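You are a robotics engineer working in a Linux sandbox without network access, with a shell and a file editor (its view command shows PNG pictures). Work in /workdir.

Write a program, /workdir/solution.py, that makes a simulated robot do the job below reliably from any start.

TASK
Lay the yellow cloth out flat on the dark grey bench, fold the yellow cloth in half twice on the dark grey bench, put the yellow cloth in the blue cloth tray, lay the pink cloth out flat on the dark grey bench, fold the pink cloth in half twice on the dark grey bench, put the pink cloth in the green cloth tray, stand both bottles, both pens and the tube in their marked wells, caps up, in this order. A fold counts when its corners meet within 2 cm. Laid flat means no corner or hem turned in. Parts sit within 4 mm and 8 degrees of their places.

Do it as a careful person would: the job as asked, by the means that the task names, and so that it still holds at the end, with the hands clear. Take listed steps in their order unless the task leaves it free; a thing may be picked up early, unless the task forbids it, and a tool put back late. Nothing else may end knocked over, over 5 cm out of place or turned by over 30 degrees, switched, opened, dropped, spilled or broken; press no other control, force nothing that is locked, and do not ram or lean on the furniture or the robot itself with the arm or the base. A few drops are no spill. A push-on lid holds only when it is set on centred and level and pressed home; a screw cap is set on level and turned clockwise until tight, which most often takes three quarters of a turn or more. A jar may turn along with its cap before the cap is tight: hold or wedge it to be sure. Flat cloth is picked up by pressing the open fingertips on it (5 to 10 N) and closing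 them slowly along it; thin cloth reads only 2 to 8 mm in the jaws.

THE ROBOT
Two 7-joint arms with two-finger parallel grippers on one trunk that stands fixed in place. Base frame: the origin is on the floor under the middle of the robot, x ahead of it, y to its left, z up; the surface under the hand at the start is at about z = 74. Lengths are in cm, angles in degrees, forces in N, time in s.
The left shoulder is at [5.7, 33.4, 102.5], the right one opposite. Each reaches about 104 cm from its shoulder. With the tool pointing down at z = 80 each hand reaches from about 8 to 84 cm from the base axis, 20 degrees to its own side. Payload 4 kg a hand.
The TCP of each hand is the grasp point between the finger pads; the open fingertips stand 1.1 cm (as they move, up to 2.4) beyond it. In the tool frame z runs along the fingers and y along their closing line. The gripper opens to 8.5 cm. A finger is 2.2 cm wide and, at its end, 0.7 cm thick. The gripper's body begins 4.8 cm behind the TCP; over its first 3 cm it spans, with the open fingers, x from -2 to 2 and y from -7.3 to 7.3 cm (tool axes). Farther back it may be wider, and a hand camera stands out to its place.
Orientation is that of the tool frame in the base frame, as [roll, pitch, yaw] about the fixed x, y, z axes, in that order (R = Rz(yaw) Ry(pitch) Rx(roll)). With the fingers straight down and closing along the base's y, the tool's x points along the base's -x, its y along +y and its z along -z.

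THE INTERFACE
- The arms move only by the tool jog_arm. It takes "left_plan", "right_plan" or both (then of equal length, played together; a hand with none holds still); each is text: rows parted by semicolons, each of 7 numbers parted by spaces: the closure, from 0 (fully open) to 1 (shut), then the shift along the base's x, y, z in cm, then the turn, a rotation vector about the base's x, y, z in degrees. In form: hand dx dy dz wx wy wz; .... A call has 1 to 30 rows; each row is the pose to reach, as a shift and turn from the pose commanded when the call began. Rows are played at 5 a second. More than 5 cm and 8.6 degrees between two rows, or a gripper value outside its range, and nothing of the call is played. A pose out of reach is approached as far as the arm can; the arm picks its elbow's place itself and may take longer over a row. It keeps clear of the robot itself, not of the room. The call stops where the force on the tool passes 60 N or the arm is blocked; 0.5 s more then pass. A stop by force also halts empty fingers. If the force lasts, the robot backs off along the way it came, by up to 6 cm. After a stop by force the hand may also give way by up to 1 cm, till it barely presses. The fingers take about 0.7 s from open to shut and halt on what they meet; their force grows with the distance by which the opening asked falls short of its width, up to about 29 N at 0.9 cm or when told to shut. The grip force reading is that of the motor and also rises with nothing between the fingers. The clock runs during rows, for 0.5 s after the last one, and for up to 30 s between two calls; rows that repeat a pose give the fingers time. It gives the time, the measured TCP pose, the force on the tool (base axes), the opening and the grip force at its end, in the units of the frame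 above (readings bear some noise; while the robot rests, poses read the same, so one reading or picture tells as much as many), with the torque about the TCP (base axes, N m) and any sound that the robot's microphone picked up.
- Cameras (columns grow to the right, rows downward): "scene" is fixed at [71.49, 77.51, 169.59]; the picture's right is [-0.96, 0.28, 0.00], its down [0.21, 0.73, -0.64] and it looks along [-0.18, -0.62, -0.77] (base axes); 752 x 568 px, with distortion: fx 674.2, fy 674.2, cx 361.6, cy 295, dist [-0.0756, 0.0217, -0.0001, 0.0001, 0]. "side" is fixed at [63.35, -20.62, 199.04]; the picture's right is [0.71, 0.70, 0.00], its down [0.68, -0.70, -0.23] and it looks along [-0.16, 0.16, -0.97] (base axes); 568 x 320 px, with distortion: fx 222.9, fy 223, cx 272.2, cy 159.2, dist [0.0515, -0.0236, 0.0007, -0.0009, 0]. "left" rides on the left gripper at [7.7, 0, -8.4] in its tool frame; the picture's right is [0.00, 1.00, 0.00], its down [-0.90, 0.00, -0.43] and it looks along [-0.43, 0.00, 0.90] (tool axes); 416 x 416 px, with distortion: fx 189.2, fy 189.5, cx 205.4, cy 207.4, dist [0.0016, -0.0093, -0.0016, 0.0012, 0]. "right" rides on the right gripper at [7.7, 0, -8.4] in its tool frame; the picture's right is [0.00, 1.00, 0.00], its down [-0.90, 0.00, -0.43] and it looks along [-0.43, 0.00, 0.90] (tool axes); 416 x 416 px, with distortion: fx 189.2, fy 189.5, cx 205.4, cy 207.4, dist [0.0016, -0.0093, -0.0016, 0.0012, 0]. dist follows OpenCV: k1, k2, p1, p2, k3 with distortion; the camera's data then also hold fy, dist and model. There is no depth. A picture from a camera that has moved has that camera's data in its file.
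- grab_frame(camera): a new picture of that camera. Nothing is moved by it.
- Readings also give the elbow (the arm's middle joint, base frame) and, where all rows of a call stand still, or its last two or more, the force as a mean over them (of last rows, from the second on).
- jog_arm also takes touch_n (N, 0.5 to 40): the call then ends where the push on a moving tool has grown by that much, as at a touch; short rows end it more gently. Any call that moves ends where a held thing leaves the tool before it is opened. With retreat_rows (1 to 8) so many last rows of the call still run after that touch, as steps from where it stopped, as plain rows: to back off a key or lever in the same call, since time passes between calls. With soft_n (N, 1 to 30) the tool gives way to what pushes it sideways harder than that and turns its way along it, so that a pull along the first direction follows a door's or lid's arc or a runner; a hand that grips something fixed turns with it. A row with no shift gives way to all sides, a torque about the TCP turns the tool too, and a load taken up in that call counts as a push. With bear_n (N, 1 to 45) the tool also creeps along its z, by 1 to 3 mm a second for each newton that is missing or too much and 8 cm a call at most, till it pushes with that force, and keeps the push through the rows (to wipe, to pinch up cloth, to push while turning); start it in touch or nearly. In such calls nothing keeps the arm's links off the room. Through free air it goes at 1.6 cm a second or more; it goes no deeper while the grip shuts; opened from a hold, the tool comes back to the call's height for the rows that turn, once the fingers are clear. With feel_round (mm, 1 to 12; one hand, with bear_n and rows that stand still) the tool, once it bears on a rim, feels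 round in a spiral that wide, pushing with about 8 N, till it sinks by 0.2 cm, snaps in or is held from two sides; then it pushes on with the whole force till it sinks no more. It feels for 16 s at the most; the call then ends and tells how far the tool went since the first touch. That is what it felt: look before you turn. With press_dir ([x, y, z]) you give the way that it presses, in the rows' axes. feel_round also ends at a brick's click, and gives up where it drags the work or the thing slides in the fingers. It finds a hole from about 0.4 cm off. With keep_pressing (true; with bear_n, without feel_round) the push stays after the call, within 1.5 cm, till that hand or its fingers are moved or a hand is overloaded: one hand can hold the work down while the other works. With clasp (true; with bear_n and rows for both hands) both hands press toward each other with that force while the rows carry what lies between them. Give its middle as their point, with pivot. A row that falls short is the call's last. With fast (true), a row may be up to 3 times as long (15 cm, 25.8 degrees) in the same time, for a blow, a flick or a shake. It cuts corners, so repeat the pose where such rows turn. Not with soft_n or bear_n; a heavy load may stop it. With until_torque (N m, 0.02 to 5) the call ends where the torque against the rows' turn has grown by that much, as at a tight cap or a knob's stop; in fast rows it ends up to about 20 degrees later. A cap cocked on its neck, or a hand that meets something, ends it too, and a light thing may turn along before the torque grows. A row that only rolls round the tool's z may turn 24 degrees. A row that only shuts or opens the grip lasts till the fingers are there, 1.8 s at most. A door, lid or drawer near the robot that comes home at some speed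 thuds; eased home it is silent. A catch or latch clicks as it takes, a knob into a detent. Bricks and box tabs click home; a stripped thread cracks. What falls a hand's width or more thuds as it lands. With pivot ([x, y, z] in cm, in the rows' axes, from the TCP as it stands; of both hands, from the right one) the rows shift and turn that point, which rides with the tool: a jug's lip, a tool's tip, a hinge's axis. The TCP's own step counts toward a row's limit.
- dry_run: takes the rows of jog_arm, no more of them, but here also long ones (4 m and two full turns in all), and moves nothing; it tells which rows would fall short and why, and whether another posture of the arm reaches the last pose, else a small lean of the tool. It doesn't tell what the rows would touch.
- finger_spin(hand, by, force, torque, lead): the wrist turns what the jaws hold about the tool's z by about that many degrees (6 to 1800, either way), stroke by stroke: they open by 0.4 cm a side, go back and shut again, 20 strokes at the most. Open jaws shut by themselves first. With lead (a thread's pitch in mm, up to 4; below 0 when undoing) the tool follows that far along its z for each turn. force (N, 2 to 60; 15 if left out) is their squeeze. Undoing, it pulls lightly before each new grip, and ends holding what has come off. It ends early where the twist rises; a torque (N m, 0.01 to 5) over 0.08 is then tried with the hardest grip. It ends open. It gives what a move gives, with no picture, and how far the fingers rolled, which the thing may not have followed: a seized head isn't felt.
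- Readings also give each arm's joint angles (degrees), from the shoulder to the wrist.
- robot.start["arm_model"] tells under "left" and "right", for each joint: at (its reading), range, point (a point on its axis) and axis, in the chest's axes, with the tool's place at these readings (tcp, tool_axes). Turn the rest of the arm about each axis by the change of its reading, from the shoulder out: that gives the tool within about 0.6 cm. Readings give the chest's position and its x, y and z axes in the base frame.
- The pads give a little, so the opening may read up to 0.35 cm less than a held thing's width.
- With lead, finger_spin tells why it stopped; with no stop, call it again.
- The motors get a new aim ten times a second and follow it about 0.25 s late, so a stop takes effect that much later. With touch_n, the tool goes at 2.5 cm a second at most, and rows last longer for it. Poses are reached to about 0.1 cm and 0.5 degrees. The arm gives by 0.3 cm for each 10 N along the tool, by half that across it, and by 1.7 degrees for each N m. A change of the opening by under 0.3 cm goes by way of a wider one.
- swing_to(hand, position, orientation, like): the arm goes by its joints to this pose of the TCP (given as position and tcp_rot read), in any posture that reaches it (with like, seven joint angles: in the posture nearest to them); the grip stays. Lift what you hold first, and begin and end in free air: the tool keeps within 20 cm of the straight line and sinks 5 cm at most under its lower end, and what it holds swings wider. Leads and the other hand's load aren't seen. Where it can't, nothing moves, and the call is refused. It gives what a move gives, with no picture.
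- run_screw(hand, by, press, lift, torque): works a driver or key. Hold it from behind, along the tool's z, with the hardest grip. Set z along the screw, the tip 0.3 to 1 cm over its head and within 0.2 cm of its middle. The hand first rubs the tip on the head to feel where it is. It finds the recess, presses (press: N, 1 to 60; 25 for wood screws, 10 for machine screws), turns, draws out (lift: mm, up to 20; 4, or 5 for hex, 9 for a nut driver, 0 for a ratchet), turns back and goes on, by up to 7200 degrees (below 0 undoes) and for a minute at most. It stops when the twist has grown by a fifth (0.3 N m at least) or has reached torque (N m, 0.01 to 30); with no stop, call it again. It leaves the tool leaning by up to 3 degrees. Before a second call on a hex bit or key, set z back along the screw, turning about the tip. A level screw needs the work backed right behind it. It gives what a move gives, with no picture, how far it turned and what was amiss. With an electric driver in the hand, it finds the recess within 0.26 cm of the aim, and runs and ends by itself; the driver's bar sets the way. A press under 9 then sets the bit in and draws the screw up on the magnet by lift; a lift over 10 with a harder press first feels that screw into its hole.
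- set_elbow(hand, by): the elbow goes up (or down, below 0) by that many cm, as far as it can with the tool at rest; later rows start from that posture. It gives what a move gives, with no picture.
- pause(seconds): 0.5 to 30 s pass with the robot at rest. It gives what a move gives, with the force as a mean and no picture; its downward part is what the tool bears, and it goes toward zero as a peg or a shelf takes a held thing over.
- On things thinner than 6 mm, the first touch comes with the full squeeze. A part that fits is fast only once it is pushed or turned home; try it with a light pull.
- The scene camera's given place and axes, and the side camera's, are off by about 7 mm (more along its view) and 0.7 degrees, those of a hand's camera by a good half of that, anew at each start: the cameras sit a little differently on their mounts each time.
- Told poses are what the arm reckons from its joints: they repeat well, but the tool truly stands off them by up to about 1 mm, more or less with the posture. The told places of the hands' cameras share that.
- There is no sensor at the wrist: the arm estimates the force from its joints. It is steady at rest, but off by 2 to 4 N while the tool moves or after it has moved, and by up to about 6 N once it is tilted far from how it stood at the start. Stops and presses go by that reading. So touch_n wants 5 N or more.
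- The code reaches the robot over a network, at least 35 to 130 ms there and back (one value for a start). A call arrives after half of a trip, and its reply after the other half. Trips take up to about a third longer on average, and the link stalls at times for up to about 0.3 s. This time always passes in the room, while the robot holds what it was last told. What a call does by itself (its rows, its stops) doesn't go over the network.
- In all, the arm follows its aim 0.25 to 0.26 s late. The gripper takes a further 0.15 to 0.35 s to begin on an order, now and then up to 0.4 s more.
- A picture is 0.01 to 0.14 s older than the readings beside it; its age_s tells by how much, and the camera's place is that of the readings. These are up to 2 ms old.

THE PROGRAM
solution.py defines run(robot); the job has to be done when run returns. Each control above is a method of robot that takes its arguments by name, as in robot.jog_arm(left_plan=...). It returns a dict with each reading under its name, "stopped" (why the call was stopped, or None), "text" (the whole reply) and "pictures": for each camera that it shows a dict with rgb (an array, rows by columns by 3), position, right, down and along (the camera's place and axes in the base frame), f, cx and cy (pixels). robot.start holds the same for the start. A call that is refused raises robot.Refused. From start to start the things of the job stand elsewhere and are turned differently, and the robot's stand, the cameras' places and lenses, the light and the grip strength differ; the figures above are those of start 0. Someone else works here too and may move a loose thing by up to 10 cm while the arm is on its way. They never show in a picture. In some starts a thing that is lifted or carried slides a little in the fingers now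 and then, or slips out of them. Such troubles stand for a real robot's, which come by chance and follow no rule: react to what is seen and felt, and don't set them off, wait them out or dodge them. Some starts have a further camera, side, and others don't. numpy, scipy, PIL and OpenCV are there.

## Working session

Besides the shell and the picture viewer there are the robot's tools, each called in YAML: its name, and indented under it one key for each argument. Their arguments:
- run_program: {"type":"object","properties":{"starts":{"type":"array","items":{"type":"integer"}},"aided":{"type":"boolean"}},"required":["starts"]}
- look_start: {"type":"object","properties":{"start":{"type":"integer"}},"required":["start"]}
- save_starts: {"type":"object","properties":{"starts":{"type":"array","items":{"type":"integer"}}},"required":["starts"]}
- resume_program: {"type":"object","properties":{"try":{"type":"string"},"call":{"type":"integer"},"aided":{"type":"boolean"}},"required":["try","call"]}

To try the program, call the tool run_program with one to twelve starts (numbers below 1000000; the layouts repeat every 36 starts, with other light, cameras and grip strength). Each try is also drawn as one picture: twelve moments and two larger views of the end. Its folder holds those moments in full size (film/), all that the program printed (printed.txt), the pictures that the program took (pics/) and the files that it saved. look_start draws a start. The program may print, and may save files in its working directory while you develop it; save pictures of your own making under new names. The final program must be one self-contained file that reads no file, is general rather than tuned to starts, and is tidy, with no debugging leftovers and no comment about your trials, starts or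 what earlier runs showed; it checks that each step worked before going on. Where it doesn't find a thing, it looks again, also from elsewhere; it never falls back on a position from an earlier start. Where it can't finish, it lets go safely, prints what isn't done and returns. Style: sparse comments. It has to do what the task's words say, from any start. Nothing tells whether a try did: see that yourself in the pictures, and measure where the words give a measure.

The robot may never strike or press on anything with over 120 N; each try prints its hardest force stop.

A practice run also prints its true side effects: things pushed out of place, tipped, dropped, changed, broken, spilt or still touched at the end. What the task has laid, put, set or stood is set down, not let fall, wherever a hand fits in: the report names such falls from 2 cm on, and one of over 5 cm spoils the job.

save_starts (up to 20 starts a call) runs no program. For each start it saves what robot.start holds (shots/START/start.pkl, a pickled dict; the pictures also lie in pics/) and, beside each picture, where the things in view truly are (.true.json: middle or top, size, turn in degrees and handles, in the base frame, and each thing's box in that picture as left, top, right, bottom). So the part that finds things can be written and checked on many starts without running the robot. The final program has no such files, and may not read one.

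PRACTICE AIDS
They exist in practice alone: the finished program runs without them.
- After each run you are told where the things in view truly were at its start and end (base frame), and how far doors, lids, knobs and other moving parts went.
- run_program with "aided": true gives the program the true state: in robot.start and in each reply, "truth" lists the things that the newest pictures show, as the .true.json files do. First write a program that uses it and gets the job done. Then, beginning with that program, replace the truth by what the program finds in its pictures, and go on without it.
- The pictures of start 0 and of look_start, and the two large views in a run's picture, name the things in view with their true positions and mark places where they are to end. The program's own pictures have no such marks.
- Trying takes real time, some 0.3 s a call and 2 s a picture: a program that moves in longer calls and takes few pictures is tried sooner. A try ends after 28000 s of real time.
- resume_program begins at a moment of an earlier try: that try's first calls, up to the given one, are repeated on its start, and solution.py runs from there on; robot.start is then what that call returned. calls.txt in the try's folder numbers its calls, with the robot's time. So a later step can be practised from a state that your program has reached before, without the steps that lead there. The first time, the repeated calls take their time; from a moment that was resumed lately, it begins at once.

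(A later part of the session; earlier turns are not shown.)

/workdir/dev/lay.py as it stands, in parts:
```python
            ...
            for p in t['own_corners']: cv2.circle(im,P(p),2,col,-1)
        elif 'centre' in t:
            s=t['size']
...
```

View /workdir/v/ov1.png

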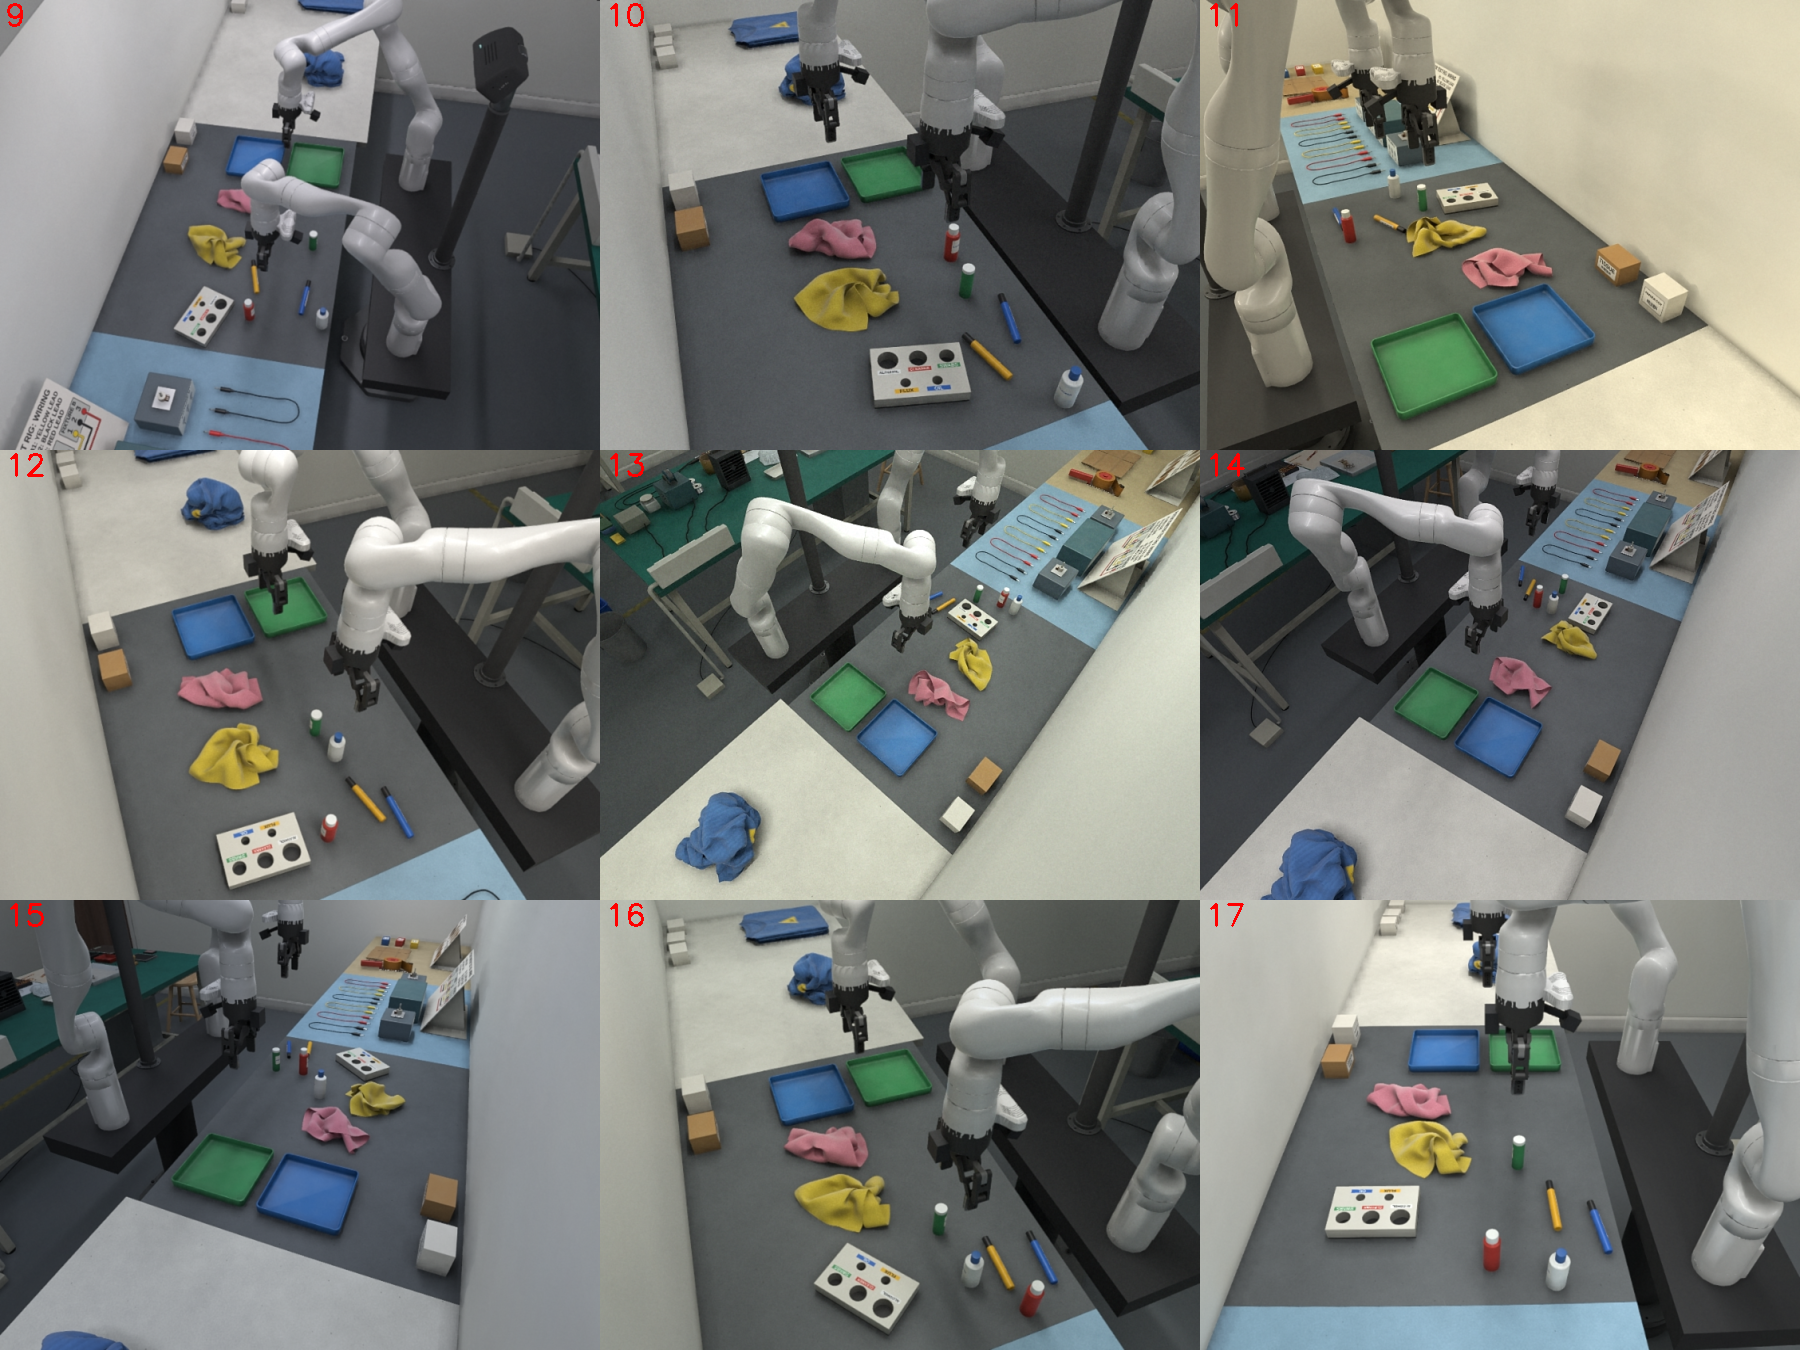

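```bash
cd /workdir; sed -i "s/elif 'centre' in t:/elif 'centre' in t and 'size' in t:/" dev/lay.py; python3 dev/lay.py
```

```text
0 bench [58.8, 2.0, 74.0] [95.0, 71.0] -90.0 blue [59.3, -29.5] -90.0 green [36.8, -29.5] -90.0 kit [64.0, 34.1] 155.0 ['black plug'] 0.31 0.31 15.0 -4.0
1 bench [58.8, 2.0, 74.0] [95.0, 71.0] -90.0 blue [59.3, -29.5] -90.0 green [36.8, -29.5] -90.0 kit [58.5, 33.6] -76.0 [] 0.31 0.3 -9.0 36.0
2 bench [63.8, -8.0, 74.0] [95.0, 71.0] -90.0 blue [64.3, -39.5] -90.0 green [41.8, -39.5] -90.0 kit [56.2, 26.3] -105.0 ['black plug', 'black test lead'] 0.31 0.33 5.0 0.0
3 bench [68.8, -3.0, 74.0] [95.0, 71.0] -90.0 blue [69.3, -34.5] -90.0 green [46.8, -34.5] -90.0 kit [75.6, 25.5] -33.0 [] 0.3 0.3 12.0 8.0
4 bench [63.8, 2.0, 74.0] [95.0, 71.0] -90.0 blue [64.3, -29.5] -90.0 green [41.8, -29.5] -90.0 kit [65.4, 35.5] -100.0 [] 0.29 0.28 23.0 -3.0
5 bench [58.8, -3.0, 74.0] [95.0, 71.0] -90.0 blue [59.3, -34.5] -90.0 green [36.8, -34.5] -90.0 kit [61.2, 26.8] -175.0 ['black plug'] 0.3 0.31 3.0 -7.0
6 bench [63.8, 2.0, 74.0] [95.0, 71.0] -90.0 blue [64.3, -29.5] -90.0 green [41.8, -29.5] -90.0 kit [68.0, 33.6] 8.0 [] 0.33 0.3 18.0 27.0
7 bench [58.8, -3.0, 74.0] [95.0, 71.0] -90.0 blue [59.3, -34.5] -90.0 green [36.8, -34.5] -90.0 kit [72.2, 30.4] -15.0 [] 0.27 0.31 11.0 32.0
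8 bench [63.8, -8.0, 74.0] [95.0, 71.0] -90.0 blue [64.3, -39.5] -90.0 green [41.8, -39.5] -90.0 kit [69.3, 22.4] 69.0 [] 0.3 0.34 31.0 -16.0
9 bench [63.8, -3.0, 74.0] [95.0, 71.0] -90.0 blue [64.3, -34.5] -90.0 green [41.8, -34.5] -90.0 kit [66.4, 34.6] 72.0 ['black plug', 'black test lead'] 0.3 0.28 17.0 -3.0
10 bench [53.8, -3.0, 74.0] [95.0, 71.0] -90.0 blue [54.3, -34.5] -90.0 green [31.8, -34.5] -90.0 kit [48.6, 28.4] 165.0 ['tissue box'] 0.34 0.29 16.0 -14.0
11 bench [53.8, -13.0, 74.0] [95.0, 71.0] -90.0 blue [54.3, -44.5] -90.0 green [31.8, -44.5] -90.0 kit [64.9, 12.8] 171.0 [] 0.33 0.3 26.0 2.0
12 bench [58.8, -13.0, 74.0] [95.0, 71.0] -90.0 blue [59.3, -44.5] -90.0 green [36.8, -44.5] -90.0 kit [68.6, 21.8] -5.0 [] 0.31 0.3 13.0 0.0
13 bench [63.8, 2.0, 74.0] [95.0, 71.0] -90.0 blue [64.3, -29.5] -90.0 green [41.8, -29.5] -90.0 kit [54.7, 28.0] -4.0 [] 0.31 0.28 -11.0 -19.0
14 bench [63.8, -13.0, 74.0] [95.0, 71.0] -90.0 blue [64.3, -44.5] -90.0 green [41.8, -44.5] -90.0 kit [67.9, 18.1] -92.0 [] 0.27 0.31 10.0 23.0
15 bench [68.8, -8.0, 74.0] [95.0, 71.0] -90.0 blue [69.3, -39.5] -90.0 green [46.8, -39.5] -90.0 kit [67.5, 25.6] 141.0 [] 0.29 0.29 13.0 21.0
16 bench [58.8, -3.0, 74.0] [95.0, 71.0] -90.0 blue [59.3, -34.5] -90.0 green [36.8, -34.5] -90.0 kit [63.0, 26.2] -52.0 ['black plug', 'black test lead'] 0.32 0.27 -3.0 -6.0
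17 bench [58.8, -8.0, 74.0] [95.0, 71.0] -90.0 blue [59.3, -39.5] -90.0 green [36.8, -39.5] -90.0 kit [70.8, 20.2] 0.0 [] 0.31 0.31 2.0 7.0
18 bench [58.8, 2.0, 74.0] [95.0, 71.0] -90.0 blue [59.3, -29.5] -90.0 green [36.8, -29.5] -90.0 kit [73.4, 31.1] -165.0 [] 0.28 0.3 9.0 3.0
19 bench [53.8, -8.0, 74.0] [95.0, 71.0] -90.0 blue [54.3, -39.5] -90.0 green [31.8, -39.5] -90.0 kit [60.6, 19.5] -4.0 [] 0.31 0.31 -11.0 -2.0
20 bench [68.8, 2.0, 74.0] [95.0, 71.0] -90.0 blue [69.3, -29.5] -90.0 green [46.8, -29.5] -90.0 kit [64.4, 33.0] 170.0 [] 0.3 0.29 2.0 21.0
21 bench [63.8, -8.0, 74.0] [95.0, 71.0] -90.0 blue [64.3, -39.5] -90.0 green [41.8, -39.5] -90.0 kit [69.3, 21.0] -84.0 [] 0.31 0.27 21.0 -2.0
22 bench [58.8, 2.0, 74.0] [95.0, 71.0] -90.0 blue [59.3, -29.5] -90.0 green [36.8, -29.5] -90.0 kit [67.1, 36.7] 48.0 ['black plug', 'tissue box'] 0.36 0.26 34.0 -8.0
23 bench [68.8, -8.0, 74.0] [95.0, 71.0] -90.0 blue [69.3, -39.5] -90.0 green [46.8, -39.5] -90.0 kit [71.1, 17.2] -176.0 [] 0.29 0.32 -15.0 18.0
24 bench [63.8, -3.0, 74.0] [95.0, 71.0] -90.0 blue [64.3, -34.5] -90.0 green [41.8, -34.5] -90.0 kit [66.3, 28.2] -100.0 [] 0.32 0.3 -32.0 31.0
25 bench [58.8, -3.0, 74.0] [95.0, 71.0] -90.0 blue [59.3, -34.5] -90.0 green [36.8, -34.5] -90.0 kit [55.3, 25.6] -158.0 ['tissue box'] 0.31 0.28 7.0 5.0
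26 bench [58.8, -3.0, 74.0] [95.0, 71.0] -90.0 blue [59.3, -34.5] -90.0 green [36.8, -34.5] -90.0 kit [68.2, 32.7] 110.0 ['black plug', 'tissue box'] 0.32 0.3 34.0 -15.0
27 bench [63.8, -8.0, 74.0] [95.0, 71.0] -90.0 blue [64.3, -39.5] -90.0 green [41.8, -39.5] -90.0 kit [56.0, 25.2] -105.0 ['black plug', 'black test lead'] 0.33 0.29 -1.0 6.0
28 bench [63.8, 7.0, 74.0] [95.0, 71.0] -90.0 blue [64.3, -24.5] -90.0 green [41.8, -24.5] -90.0 kit [69.5, 35.3] -90.0 [] 0.27 0.3 1.0 -10.0
29 bench [68.8, 7.0, 74.0] [95.0, 71.0] -90.0 blue [69.3, -24.5] -90.0 green [46.8, -24.5] -90.0 kit [72.7, 40.1] -119.0 ['black plug'] 0.32 0.31 13.0 -32.0
30 bench [53.8, -3.0, 74.0] [95.0, 71.0] -90.0 blue [54.3, -34.5] -90.0 green [31.8, -34.5] -90.0 kit [61.5, 25.7] 133.0 ['tissue box'] 0.32 0.31 2.0 18.0Traceback (most recent call last):
  File "/workdir/dev/lay.py", line 9, in <module>
    print(i,'bench',b['top'],b['size'],b['yaw'],'blue',T['blue cloth tray']['centre'][:2],T['blue cloth tray']['yaw'],'green',T['green cloth tray']['centre'][:2],T['green cloth tray']['yaw'],'kit',T['kit block']['centre'][:2],T['kit block']['yaw'],[k for k in T if k not in ('yellow cloth','pink cloth') and 'tray' not in k and 'pen' not in k and 'bottle' not in k and 'tube' not in k and 'bench' not in k and 'kit' not in k], T['yellow cloth']['lies_open'],T['pink cloth']['lies_open'], T['flux pen']['yaw'],T['oil pen']['yaw'])
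                                                       ~^^^^^^^^^^^^^^^^^^^
KeyError: 'blue cloth tray'
```

View /workdir/v/lay.png

```text
The path /workdir/v/lay.png does not exist. Please provide a valid path.
```

```bash
cd /workdir; python3 - <<'E'
import re
s=open('dev/lay.py').read()
s=re.sub(r"    print\(i,'bench'.*\n","    if i>30: print(i,b['top'])\n",s)
open('dev/lay.py','w').write(s)
E
python3 dev/lay.py
```

```text
31 [63.8, -8.0, 74.0]
32 [53.8, -3.0, 74.0]
33 [58.8, 2.0, 74.0]
34 [53.8, -3.0, 74.0]
35 [58.8, 7.0, 74.0]
```

View /workdir/v/lay.png

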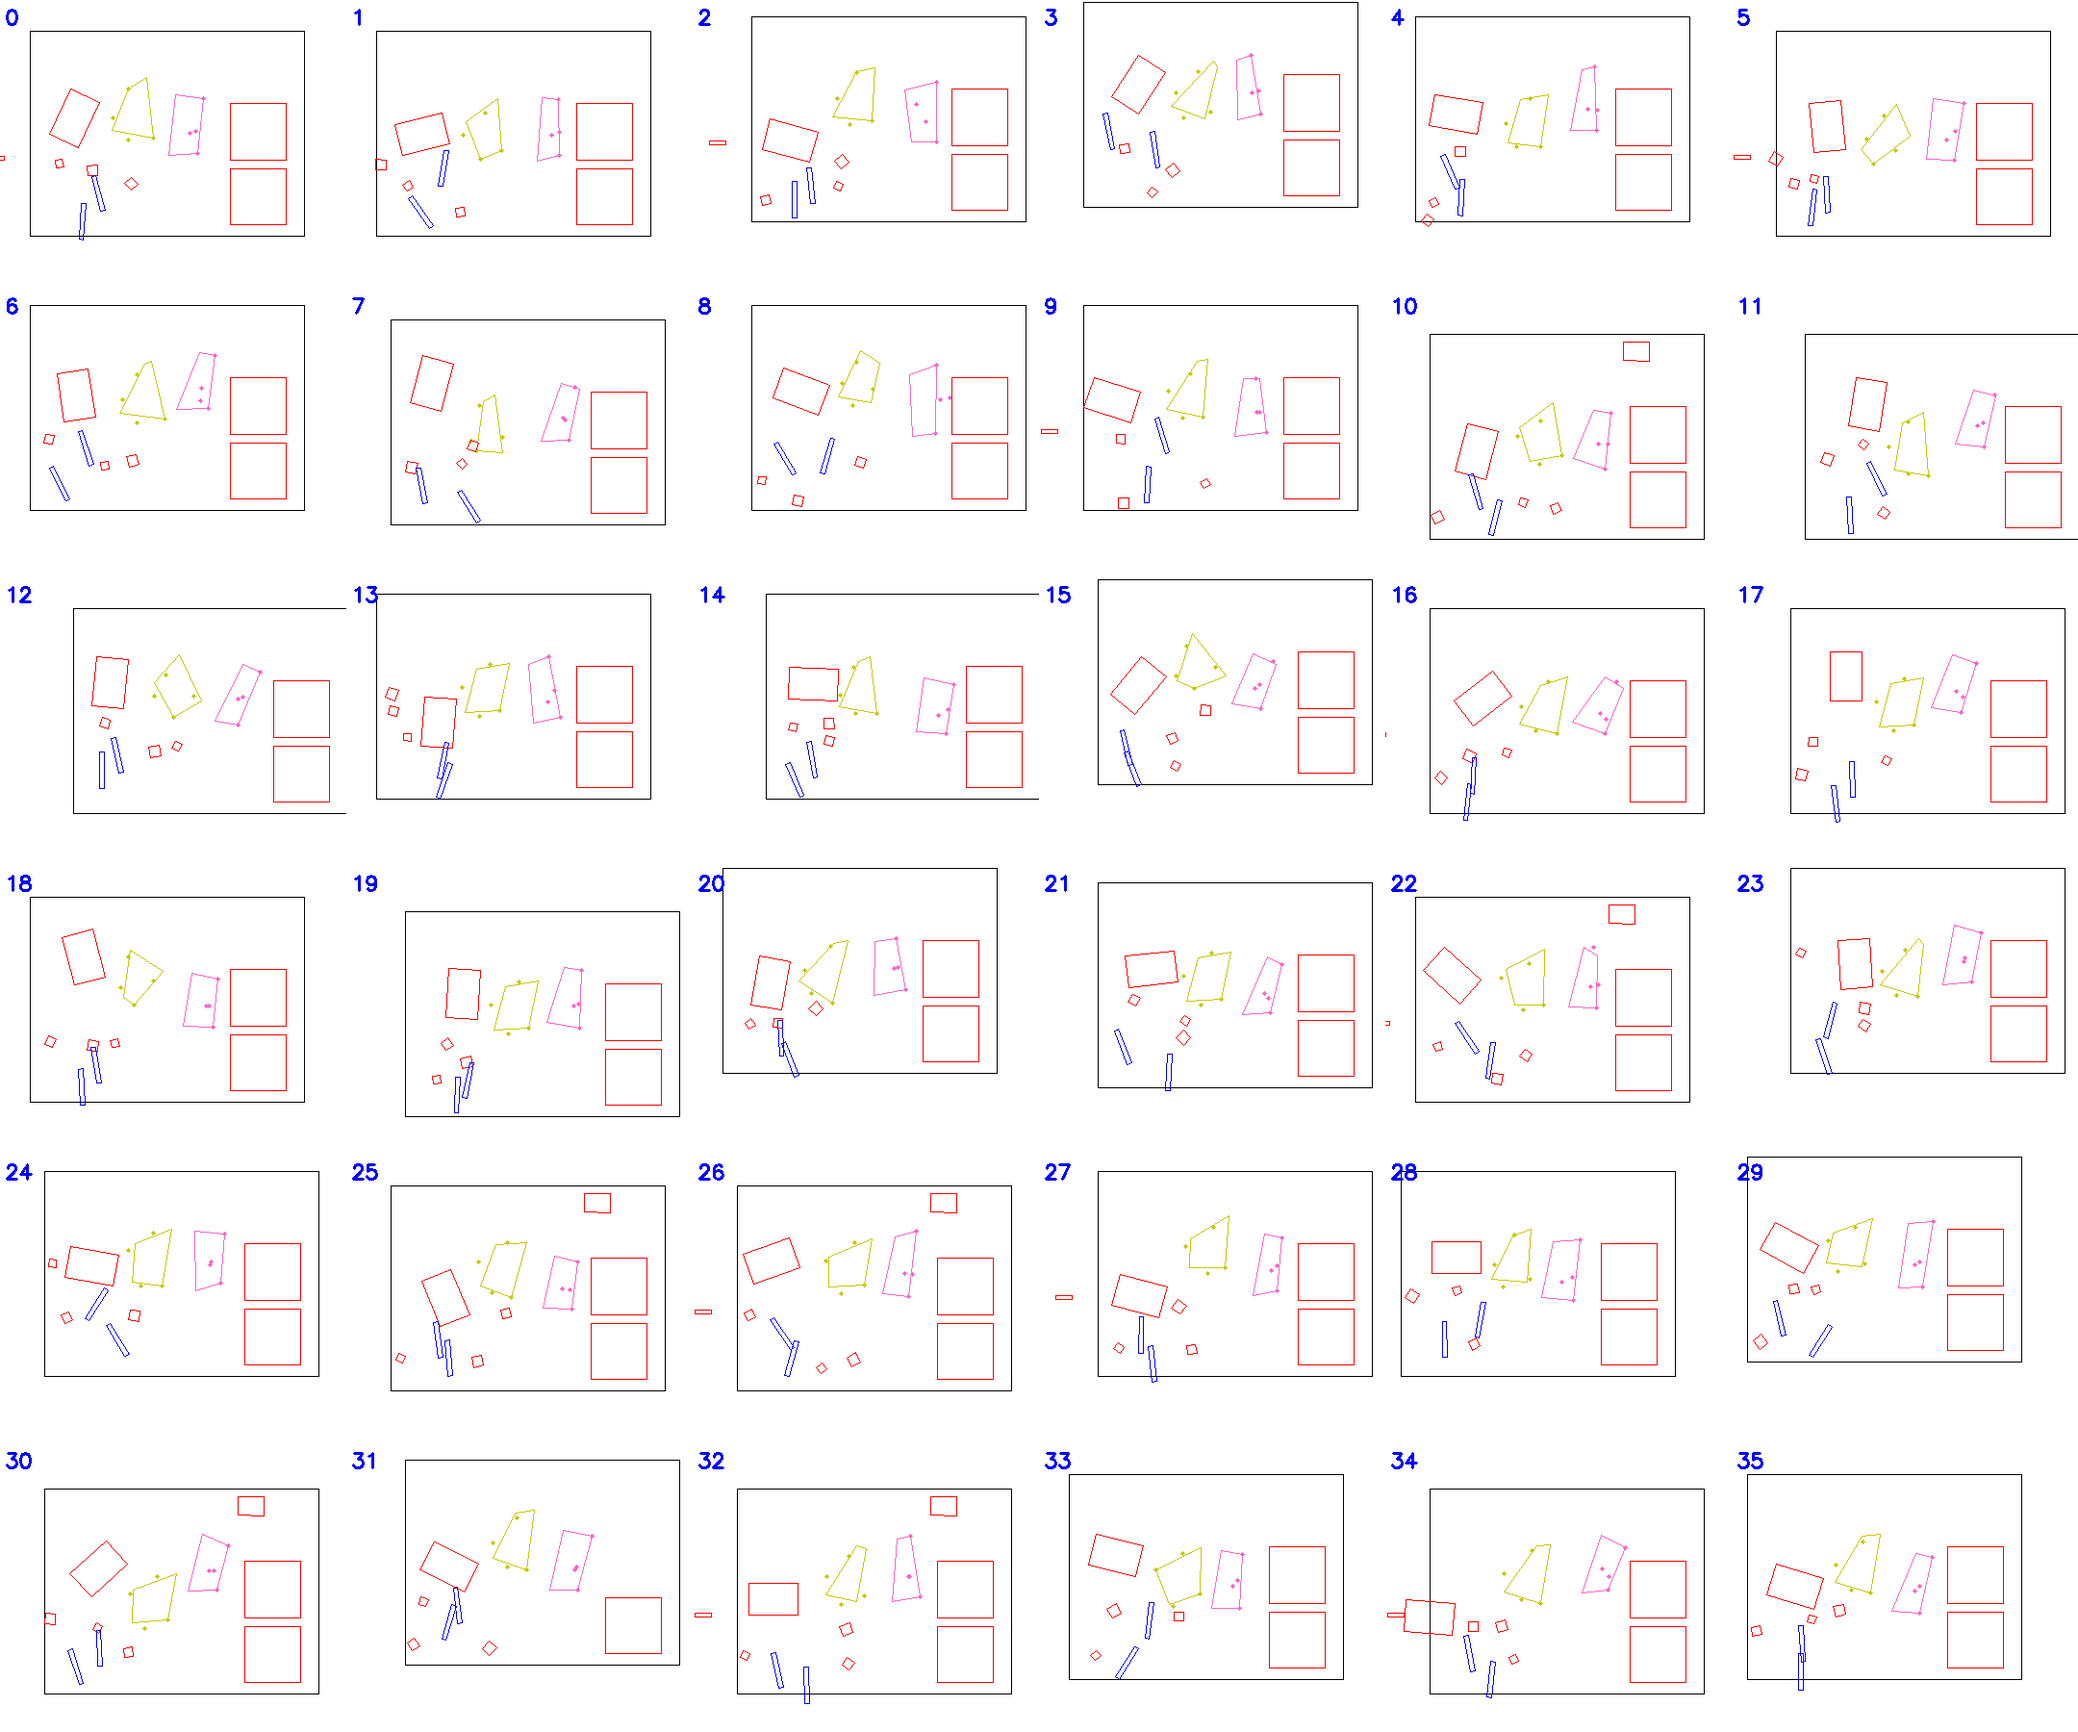

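```bash
cd /workdir; cat > dev/base.py <<'E'
import math
import time
import numpy as np
import cv2
from scipy.spatial.transform import Rotation as Rot

Z0 = 74.0
HANDS = ("left", "right")


def down(yaw=0.0, tilt=0.0):
    base = Rot.from_euler("xyz", [180, 0, 180], degrees=True)
    return (Rot.from_euler("z", yaw, degrees=True) * Rot.from_euler("y", -tilt, degrees=True) * base).as_matrix()


class Bot:
    def __init__(self, robot):
        self.r = robot
        self.s = dict(robot.start)
        self.grip = {h: 0.0 if self.s[h + "_gripper_width"] > 8 else 1.0 for h in HANDS}
        self.truth = robot.start.get("truth")

    def note(self, rep):
        self.s.update(rep)
        if rep.get("truth"):
            self.truth = rep["truth"]
        return rep

    def pos(self, h):
        return np.array(self.s[h + "_position"], float)

    def rot(self, h):
        return Rot.from_euler("xyz", self.s[h + "_tcp_rot"], degrees=True).as_matrix()

    def look(self, cam):
        rep = self.note(self.r.grab_frame(camera=cam))
        return rep["pictures"][cam]

    def go(self, step=4.5, turn=8.0, hold=0, **kw):
        """kw: left=[(pos,R,grip),...]"""
        ways = {h: kw.pop(h) for h in HANDS if h in kw}
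        ways = {h: (w if isinstance(w, list) else [w]) for h, w in ways.items()}
        n = len(next(iter(ways.values())))
        cur = {h: (self.pos(h), self.rot(h), self.grip[h]) for h in ways}
        rows = {h: [] for h in ways}
        for i in range(n):
            nxt = {}
            k = 1
            for h in ways:
                p, R, g = ways[h][i]
                p = cur[h][0] if p is None else np.array(p, float)
                R = cur[h][1] if R is None else R
                g = cur[h][2] if g is None else g
                nxt[h] = (p, R, g)
                a = np.degrees(Rot.from_matrix(R @ cur[h][1].T).magnitude())
                k = max(k, math.ceil(np.linalg.norm(p - cur[h][0]) / step), math.ceil(a / turn))
            for h in ways:
                rv = Rot.from_matrix(nxt[h][1] @ cur[h][1].T).as_rotvec()
                for j in range(1, k + 1):
                    f = j / k
                    rows[h].append((cur[h][0] + f * (nxt[h][0] - cur[h][0]), Rot.from_rotvec(rv * f).as_matrix() @ cur[h][1], cur[h][2] + f * (nxt[h][2] - cur[h][2])))
            cur = nxt
        for h in rows:
            rows[h] += [rows[h][-1]] * hold
        return self.play(rows, **kw)

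    def play(self, rows, **kw):
        n = len(next(iter(rows.values())))
        for a in range(0, n, 30):
            plans = {}
            for h in rows:
                p0, R0 = self.pos(h), self.rot(h)
                txt = []
                for p, R, g in rows[h][a:a + 30]:
                    rv = Rot.from_matrix(R @ R0.T).as_rotvec(degrees=True)
                    txt.append(" ".join("%.3f" % v for v in [g, *(p - p0), *rv]))
                    self.grip[h] = g
                plans[h + "_plan"] = "; ".join(txt)
            t = time.time()
            rep = self.note(self.r.jog_arm(**plans, **kw))
            print("jog %d rows, real %.1f s, clock %.1f" % (len(txt), time.time() - t, rep["clock"]), {h: (rep[h + "_position"], rep[h + "_force"], rep[h + "_gripper_width"]) for h in rows}, rep["stopped"], list(rep.get("pictures", {})))
            if rep["stopped"]:
                break
        return rep

    def thing(self, name):
        tr = self.truth
        if isinstance(tr, dict):
            tr = tr.get("things", tr)
        for t in tr:
            if t["name"] == name and "centre" in t:
                return t
E
cat > dev/e1.py <<'E'

def run(robot):
    b = Bot(robot)
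    print(type(b.truth), str(b.truth)[:300])
    y = b.thing("yellow cloth")
    c = np.array(y["centre"])
    r = b.go(left=([c[0] + 0, c[1], 90], down(0), 0.0), right=([40, -30, 105], down(0), 0.0))
    print(r["text"], list(r))
    b.look("left")
    b.go(left=([c[0] + 0, c[1] - 16, 90], down(0), 0.0))
    b.look("left")
    k = np.array(y["own_corners"][1])
    b.go(left=([k[0] + 1, k[1] + 1, 80], down(-45), 0.6))
    b.look("left")
    r = b.go(left=([k[0] + 1, k[1] + 1, 74], down(-45), 0.6), step=1, touch_n=6)
    print(r["text"])
    r = b.play({"left": [(b.pos("left"), b.rot("left"), g) for g in np.linspace(0.6, 1, 8)]}, bear_n=7)
    print(r["text"])
    b.look("left")
    b.go(left=([k[0] - 5, k[1] - 3, 120], down(0), 1.0), step=3)
    b.look("left")
    b.look("scene")
    print(b.thing("yellow cloth"))
    b.go(right=([45, -25, 100], down(80, 50), 0.0))
    b.look("right")
    b.look("side")
    print(b.thing("yellow cloth"))
E
cat dev/base.py dev/e1.py > solution.py
```

```text
(no output)
```

run_program:
  starts: [0]
  aided: true

```text
start 0: the program ran to its end; ended at 26 s after 15 calls; force stops 0; side effects: yellow cloth is still touched; picture: runs/004_start0/film.png
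truly, at the start (base frame, cm): yellow cloth middle [65.5, 12.8, 75.8], its own corners [[56.6, 15.6, 74.1], [57.1, 6.7, 74.1], [74.3, 15.6, 74.1], [64.3, 20.7, 74.1]], 31% lying open; dark grey bench top [58.8, 2.0, 74.0], turned -90.0 degrees; blue cloth tray top [59.3, -29.5, 74.4], turned -90.0 degrees; pink cloth middle [60.6, -3.7, 75.7], its own corners [[51.7, -8.4, 74.1], [58.9, -5.7, 74.1], [71.0, -10.6, 74.1], [59.5, -7.8, 75.7]], 31% lying open; green cloth tray top [36.8, -29.5, 74.4], turned -90.0 degrees; kit block middle [64.0, 34.1, 75.5], turned 155.0 degrees; alcohol bottle middle [45.9, 27.9, 78.7], turned -87.0 degrees; cleaner bottle middle [41.4, 14.5, 78.7], turned 42.0 degrees; swab tube middle [48.3, 39.4, 78.1], turned -170.0 degrees; flux pen middle [38.0, 25.9, 74.8], turned 15.0 degrees; oil pen middle [28.2, 31.4, 74.8], turned -4.0 degrees; green cloth tray middle [36.8, -29.5, 75.2], turned -90.0 degrees; blue cloth tray middle [59.3, -29.5, 75.2], turned -90.0 degrees; black plug middle [50.3, 61.3, 74.6], turned -90.0 degrees
truly, at the end (base frame, cm): yellow cloth middle [53.7, 3.6, 99.6], its own corners [[51.4, -1.5, 91.3], [49.3, 3.4, 117.8], [50.6, -0.6, 97.0], [57.5, 6.4, 82.3]], 19% lying open; dark grey bench top [58.8, 2.0, 74.0], turned -90.0 degrees; blue cloth tray top [59.3, -29.5, 74.4], turned -90.0 degrees; pink cloth middle [60.7, -3.5, 75.6], its own corners [[51.7, -8.4, 74.1], [58.9, -5.8, 74.1], [71.0, -10.6, 74.1], [60.7, -7.6, 75.3]], 32% lying open; green cloth tray top [36.8, -29.5, 74.4], turned -90.0 degrees; kit block middle [64.0, 34.1, 75.5], turned 155.0 degrees; alcohol bottle middle [45.9, 27.9, 78.7], turned -87.0 degrees; cleaner bottle middle [41.4, 14.5, 78.7], turned 42.0 degrees; swab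 tube middle [48.3, 39.4, 78.1], turned -170.0 degrees; flux pen middle [38.0, 25.9, 74.8], turned 15.0 degrees; oil pen middle [28.2, 31.4, 74.8], turned -4.0 degrees; green cloth tray middle [36.8, -29.5, 75.2], turned -90.0 degrees; blue cloth tray middle [59.3, -29.5, 75.2], turned -90.0 degrees
, 134.9]
left_force: [0.0, 0.8, 0.5]
left_moment: [-0.2, -0.09, 0.23]
left_gripper_width: 3.36
left_grip_force: 0.0
left_joint angles: [1.9, 65.5, -52.9, 75.2, 53.6, 64.9, 164.7]
left_elbow: [44.11, 32.49, 120.41]
right_position: [39.98, -29.98, 104.98]
right_tcp_rot: [180.0, 0.0, 180.0]
right_force: [-1.4, 0.2, 2.1]
right_moment: [-0.2, -0.23, -0.2]
right_gripper_width: 8.52
right_grip_force: 0.0
right_joint angles: [-23.1, 7.0, -31.5, 99.5, 3.8, 74.6, 170.8]
right_elbow: [10.2, -35.5, 144.3]
left joints allow a turn about the tool's z of: [10.0, -360.0]
chest position: [-0.0, -0.0, 102.5]
chest axes: [[1.0, 0.0, 0.0], [0.0, 1.0, 0.0], [0.0, 0.0, 1.0]]
stopped in row 5 (left hand): the force on the tool changed by as much as was asked; the commanded pose now lies on the row's line, as far along as the tool got
jog 8 rows, real 30.6 s, clock 17.3 {'left': ([58.29, 7.66, 76.6], [1.7, 0.9, 7.2], 0.48)} None []
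clock: 17.3
left_position: [58.29, 7.66, 76.6]
left_tcp_rot: [179.5, -0.3, 135.2]
left_force: [1.7, 0.9, 7.2]
left_mean force: [1.24, 1.07, 7.0]
left_moment: [-0.08, -0.01, 0.03]
left_gripper_width: 0.48
left_grip_force: 3.1
left_joint angles: [2.1, 65.6, -52.7, 74.5, 53.4, 65.5, 164.8]
left_elbow: [44.11, 32.41, 120.3]
right_position: [39.97, -29.98, 104.98]
right_tcp_rot: [180.0, 0.0, 180.0]
right_force: [-1.1, 0.6, 2.1]
right_mean force: [-1.37, 0.35, 2.09]
right_moment: [-0.22, -0.21, -0.17]
right_gripper_width: 8.52
right_grip_force: 0.0
right_joint angles: [-23.1, 7.0, -31.5, 99.5, 3.8, 74.6, 170.8]
right_elbow: [10.2, -35.5, 144.3]
left joints allow a turn about the tool's z of: [10.0, -360.0]
chest position: [-0.01, -0.0, 102.5]
chest axes: [[1.0, 0.0, 0.0001], [0.0, 1.0, 0.0], [-0.0001, 0.0, 1.0]]
jog 15 rows, real 17.1 s, clock 21.9 {'left': ([52.04, 3.77, 118.91], [-1.3, 0.2, -1.4], 0.2)} None []
{'name': 'yellow cloth', 'centre': [53.8, 3.5, 99.6], 'corners': [[61.4, 2.8, 87.5], [46.8, 8.7, 89.9], [45.7, 5.8, 90.7], [59.1, -4.0, 94.7]], 'top_z': 117.9, 'own_corners': [[51.1, -0.8, 91.2], [49.3, 3.4, 117.9], [50.6, -0.1, 96.9], [58.5, 5.9, 82.4]], 'lies_open': 0.19}
jog 12 rows, real 9.8 s, clock 26.2 {'right': ([44.73, -25.09, 100.19], [-0.9, -0.4, 0.6], 8.52)} None []
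{'name': 'yellow cloth', 'centre': [53.7, 3.6, 99.6], 'corners': [[60.9, 0.9, 89.8], [50.6, 10.5, 87.9], [45.8, 6.9, 90.3], [57.8, -4.1, 95.4]], 'top_z': 117.8, 'own_corners': [[51.4, -1.4, 91.3], [49.3, 3.4, 117.8], [50.5, -0.6, 97.0], [57.5, 6.3, 82.3]], 'lies_open': 0.19}
```

```bash
cd /workdir; ls runs/004_start0 runs/004_start0/*/; cat runs/004_start0/calls.txt; head -c 3500 runs/004_start0/printed.txt
```

```text
runs/004_start0:
calls.txt
film
film.png
pics
printed.txt
solution.py

runs/004_start0/film/:
00_0s.png
01_0s.png
02_7s.png
03_7s.png
04_7s.png
05_17s.png
06_17s.png
07_22s.png
08_22s.png
09_22s.png
10_26s.png
11_26s.png

runs/004_start0/pics/:
000_left.json
000_left.png
000_right.json
000_right.png
000_scene.json
000_scene.png
000_side.json
000_side.png
002_left.json
002_left.png
004_left.json
004_left.png
007_left.json
007_left.png
011_left.json
011_left.png
013_left.json
013_left.png
014_scene.json
014_scene.png
016_right.json
016_right.png
017_side.json
017_side.png
1 2.7 s jog_arm
2 2.8 s grab_frame
3 4.3 s jog_arm
4 4.4 s grab_frame
5 7.0 s jog_arm
6 7.0 s grab_frame
7 9.3 s jog_arm
8 17.3 s jog_arm
9 17.3 s grab_frame
10 21.9 s jog_arm
11 22.0 s grab_frame
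12 22.0 s grab_frame
13 26.2 s jog_arm
14 26.3 s grab_frame
15 26.3 s grab_frame
<class 'list'> [{'name': 'yellow cloth', 'centre': [65.5, 12.8, 75.8], 'corners': [[78.2, 9.3, 75.4], [74.3, 15.6, 74.1], [60.0, 21.1, 74.6], [57.1, 6.7, 74.1]], 'top_z': 79.8, 'own_corners': [[56.6, 15.6, 74.1], [57.1, 6.7, 74.1], [74.3, 15.6, 74.1], [64.3, 20.7, 74.1]], 'lies_open': 0.31}, {'name': 'dark grey be
jog 7 rows, real 3.6 s, clock 2.7 {'left': ([65.48, 12.88, 90.03], [-0.7, -0.3, -0.1], 8.52), 'right': ([39.99, -29.96, 104.98], [-1.4, -1.0, 2.9], 8.52)} None []
clock: 2.7
left_position: [65.48, 12.88, 90.03]
left_tcp_rot: [-180.0, 0.0, -179.9]
left_force: [-0.7, -0.3, -0.1]
left_moment: [-0.12, -0.17, 0.16]
left_gripper_width: 8.52
left_grip_force: 0.1
left_joint angles: [0.9, 58.9, -50.6, 53.6, 41.8, 82.5, 140.3]
left_elbow: [41.79, 33.21, 124.71]
right_position: [39.99, -29.96, 104.98]
right_tcp_rot: [180.0, 0.0, 180.0]
right_force: [-1.4, -1.0, 2.9]
right_moment: [0.04, -0.33, -0.11]
right_gripper_width: 8.52
right_grip_force: 0.0
right_joint angles: [-23.1, 7.1, -31.5, 99.5, 3.9, 74.6, 170.8]
right_elbow: [10.2, -35.5, 144.3]
left joints allow a turn about the tool's z of: [40.0, -350.0]
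right joints allow a turn about the tool's z of: [350.0, 0.0]
chest position: [-0.0, -0.0, 102.5]
chest axes: [[1.0, 0.0, 0.0], [0.0, 1.0, 0.0], [0.0, 0.0, 1.0]] ['stopped', 'text', 'clock', 'left_position', 'left_tcp_rot', 'left_force', 'left_moment', 'left_gripper_width', 'left_grip_force', 'left_joint angles', 'left_elbow', 'right_position', 'right_tcp_rot', 'right_force', 'right_moment', 'right_gripper_width', 'right_grip_force', 'right_joint angles', 'right_elbow', "left joints allow a turn about the tool's z of", "right joints allow a turn about the tool's z of", 'chest position', 'chest axes', 'truth', 'pictures']
jog 4 rows, real 2.3 s, clock 4.3 {'left': ([65.52, -3.2, 89.96], [-1.3, 0.1, -0.2], 8.52)} None []
jog 6 rows, real 4.7 s, clock 7.0 {'left': ([58.08, 7.63, 79.97], [-1.0, 0.8, 0.4], 3.36)} None []
jog 6 rows, real 6.4 s, clock 9.3 {'left': ([58.1, 7.58, 76.52], [0.0, 0.8, 0.5], 3.36)} stopped in row 5 (left hand): the force on the tool changed by as much as was asked; the commanded pose now lies on the row's line, as far along as the tool got []
clock: 9.3
left_position: [58.1, 7.58, 76.52]
left_tcp_rot: [179.7, 0.0, 134.9]
left_force: [0.0, 0.8, 0.5]
left_moment: [-0.2, -0.09, 0.23]
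left_gripper_width: 3.36
left_grip_force: 0.0
left_joint angles: [1.9, 65.5, -52.9, 75.2, 53.6, 64.9, 164.7]
left_elbow: [44.11, 32.49, 120.41]
right_position: [39.98, -29.98, 104.98]
right_tcp_rot: [180.0, 0.0, 180.0]
right_force: [-1.4, 0.2, 2.1]
right_moment: [-0.2, -0.23, -0.2]
right_gripper_width: 8.52
right_grip_force: 0.0
right_joint angles: [-23.1, 7.0, -31.5, 99.5, 3.8, 74.6, 170.8]
right_elbow: [10.2, -35.5, 144.3]
left joints allow a turn about the tool's z of: [10.0, -360.0]
chest position: [-0.0, -0.0, 102.5]
chest axes: [[1.0, 0.0, 0.0], [0.0, 1.0, 0.0], [0.0, 0.0, 1.0]]
stopped in row 5 (left hand): the force on the tool changed by as much as was asked; the commanded pose now lies on the row's line, as far along as the tool got
jog 8 rows, real 30.6 s, clock 17.3 {'left': ([58.29, 7.66, 76.6], [1.7, 0.9, 7.2], 0.48)} None []
clock: 17.3
left_position: [58.29, 7.66, 76.6]
left_tcp_rot: [179.5, -0.3, 135.2]
left_force: [1.7, 0.9, 7.2]
left_mean force: [1.24, 1.07, 7.0]
left_moment: [-0.08, -0.01, 0.03]
left_gripper_width: 0.48
left_grip_force: 3.1
left_joint angles: [2.1, 65.6, -52.7, 74.5, 53.4, 65.5, 164.8]
left_elbow: [44.
```

View /workdir/runs/004_start0/film.png

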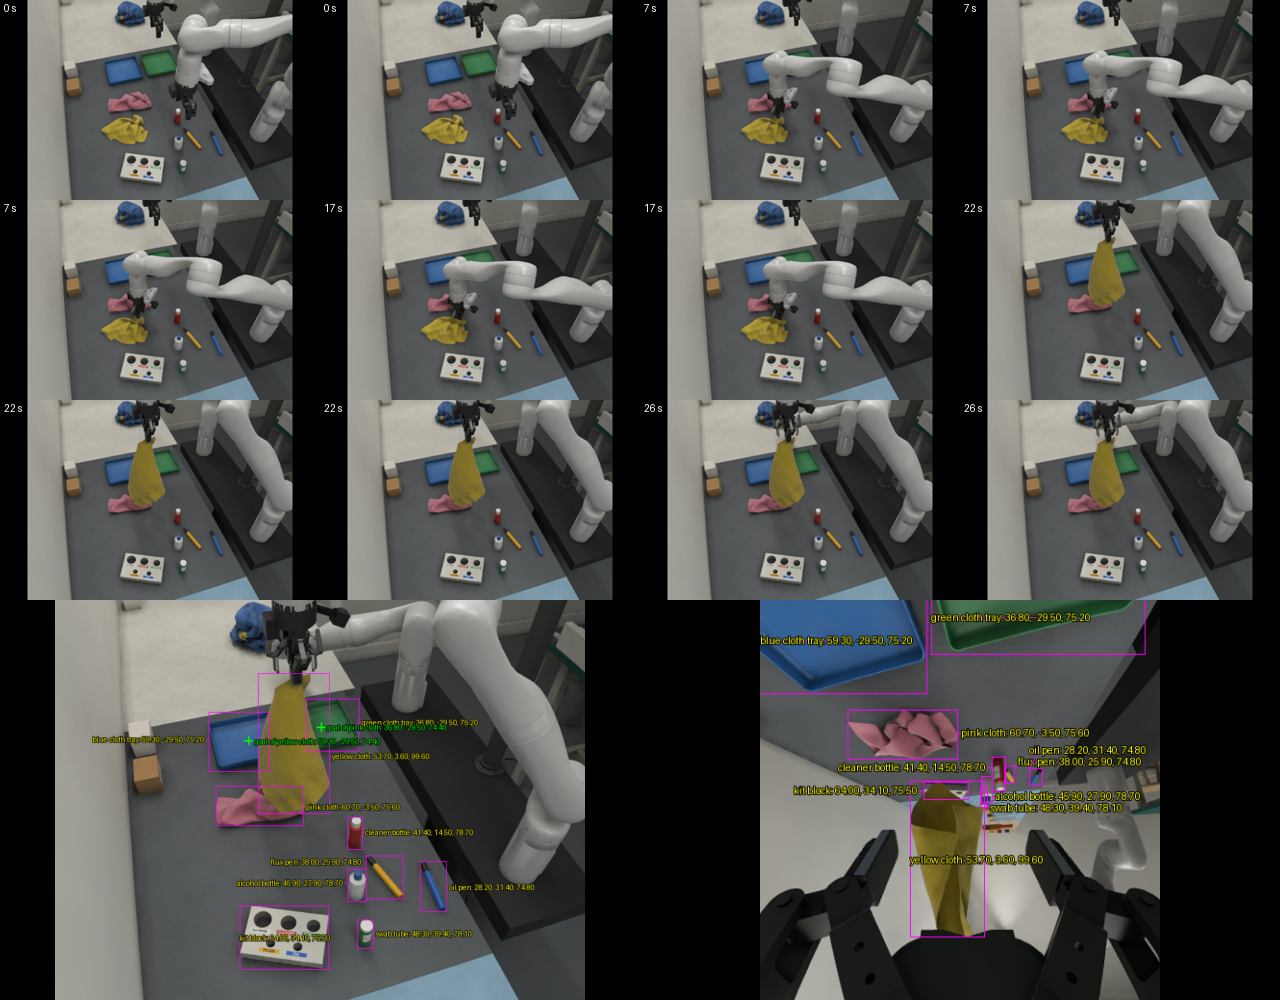

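```bash
cd /workdir; cat > dev/mont.py <<'E'
import sys,cv2,numpy as np,os
# usage: mont.py out cols size files...
out,cols,size=sys.argv[1],int(sys.argv[2]),int(sys.argv[3])
ims=[]
for f in sys.argv[4:]:
    im=cv2.imread(f); s=size/max(im.shape[:2])
    im=cv2.resize(im,None,fx=s,fy=s,interpolation=cv2.INTER_CUBIC if s>1 else cv2.INTER_AREA)
    ims.append((im,os.path.basename(f)))
H=max(i.shape[0] for i,_ in ims);W=max(i.shape[1] for i,_ in ims)
rows=-(-len(ims)//cols)
G=np.zeros((rows*H,cols*W,3),np.uint8)
for k,(im,n) in enumerate(ims):
    y,x=k//cols*H,k%cols*W
    G[y:y+im.shape[0],x:x+im.shape[1]]=im
    cv2.putText(G,n[:-4],(x+3,y+14),0,0.5,(0,255,255),1)
cv2.imwrite(out,G)
E
P=runs/004_start0/pics; python3 dev/mont.py v/a.png 3 620 $P/002_left.png $P/004_left.png $P/007_left.png $P/011_left.png $P/013_left.png $P/016_right.png
```

```text
(no output)
```

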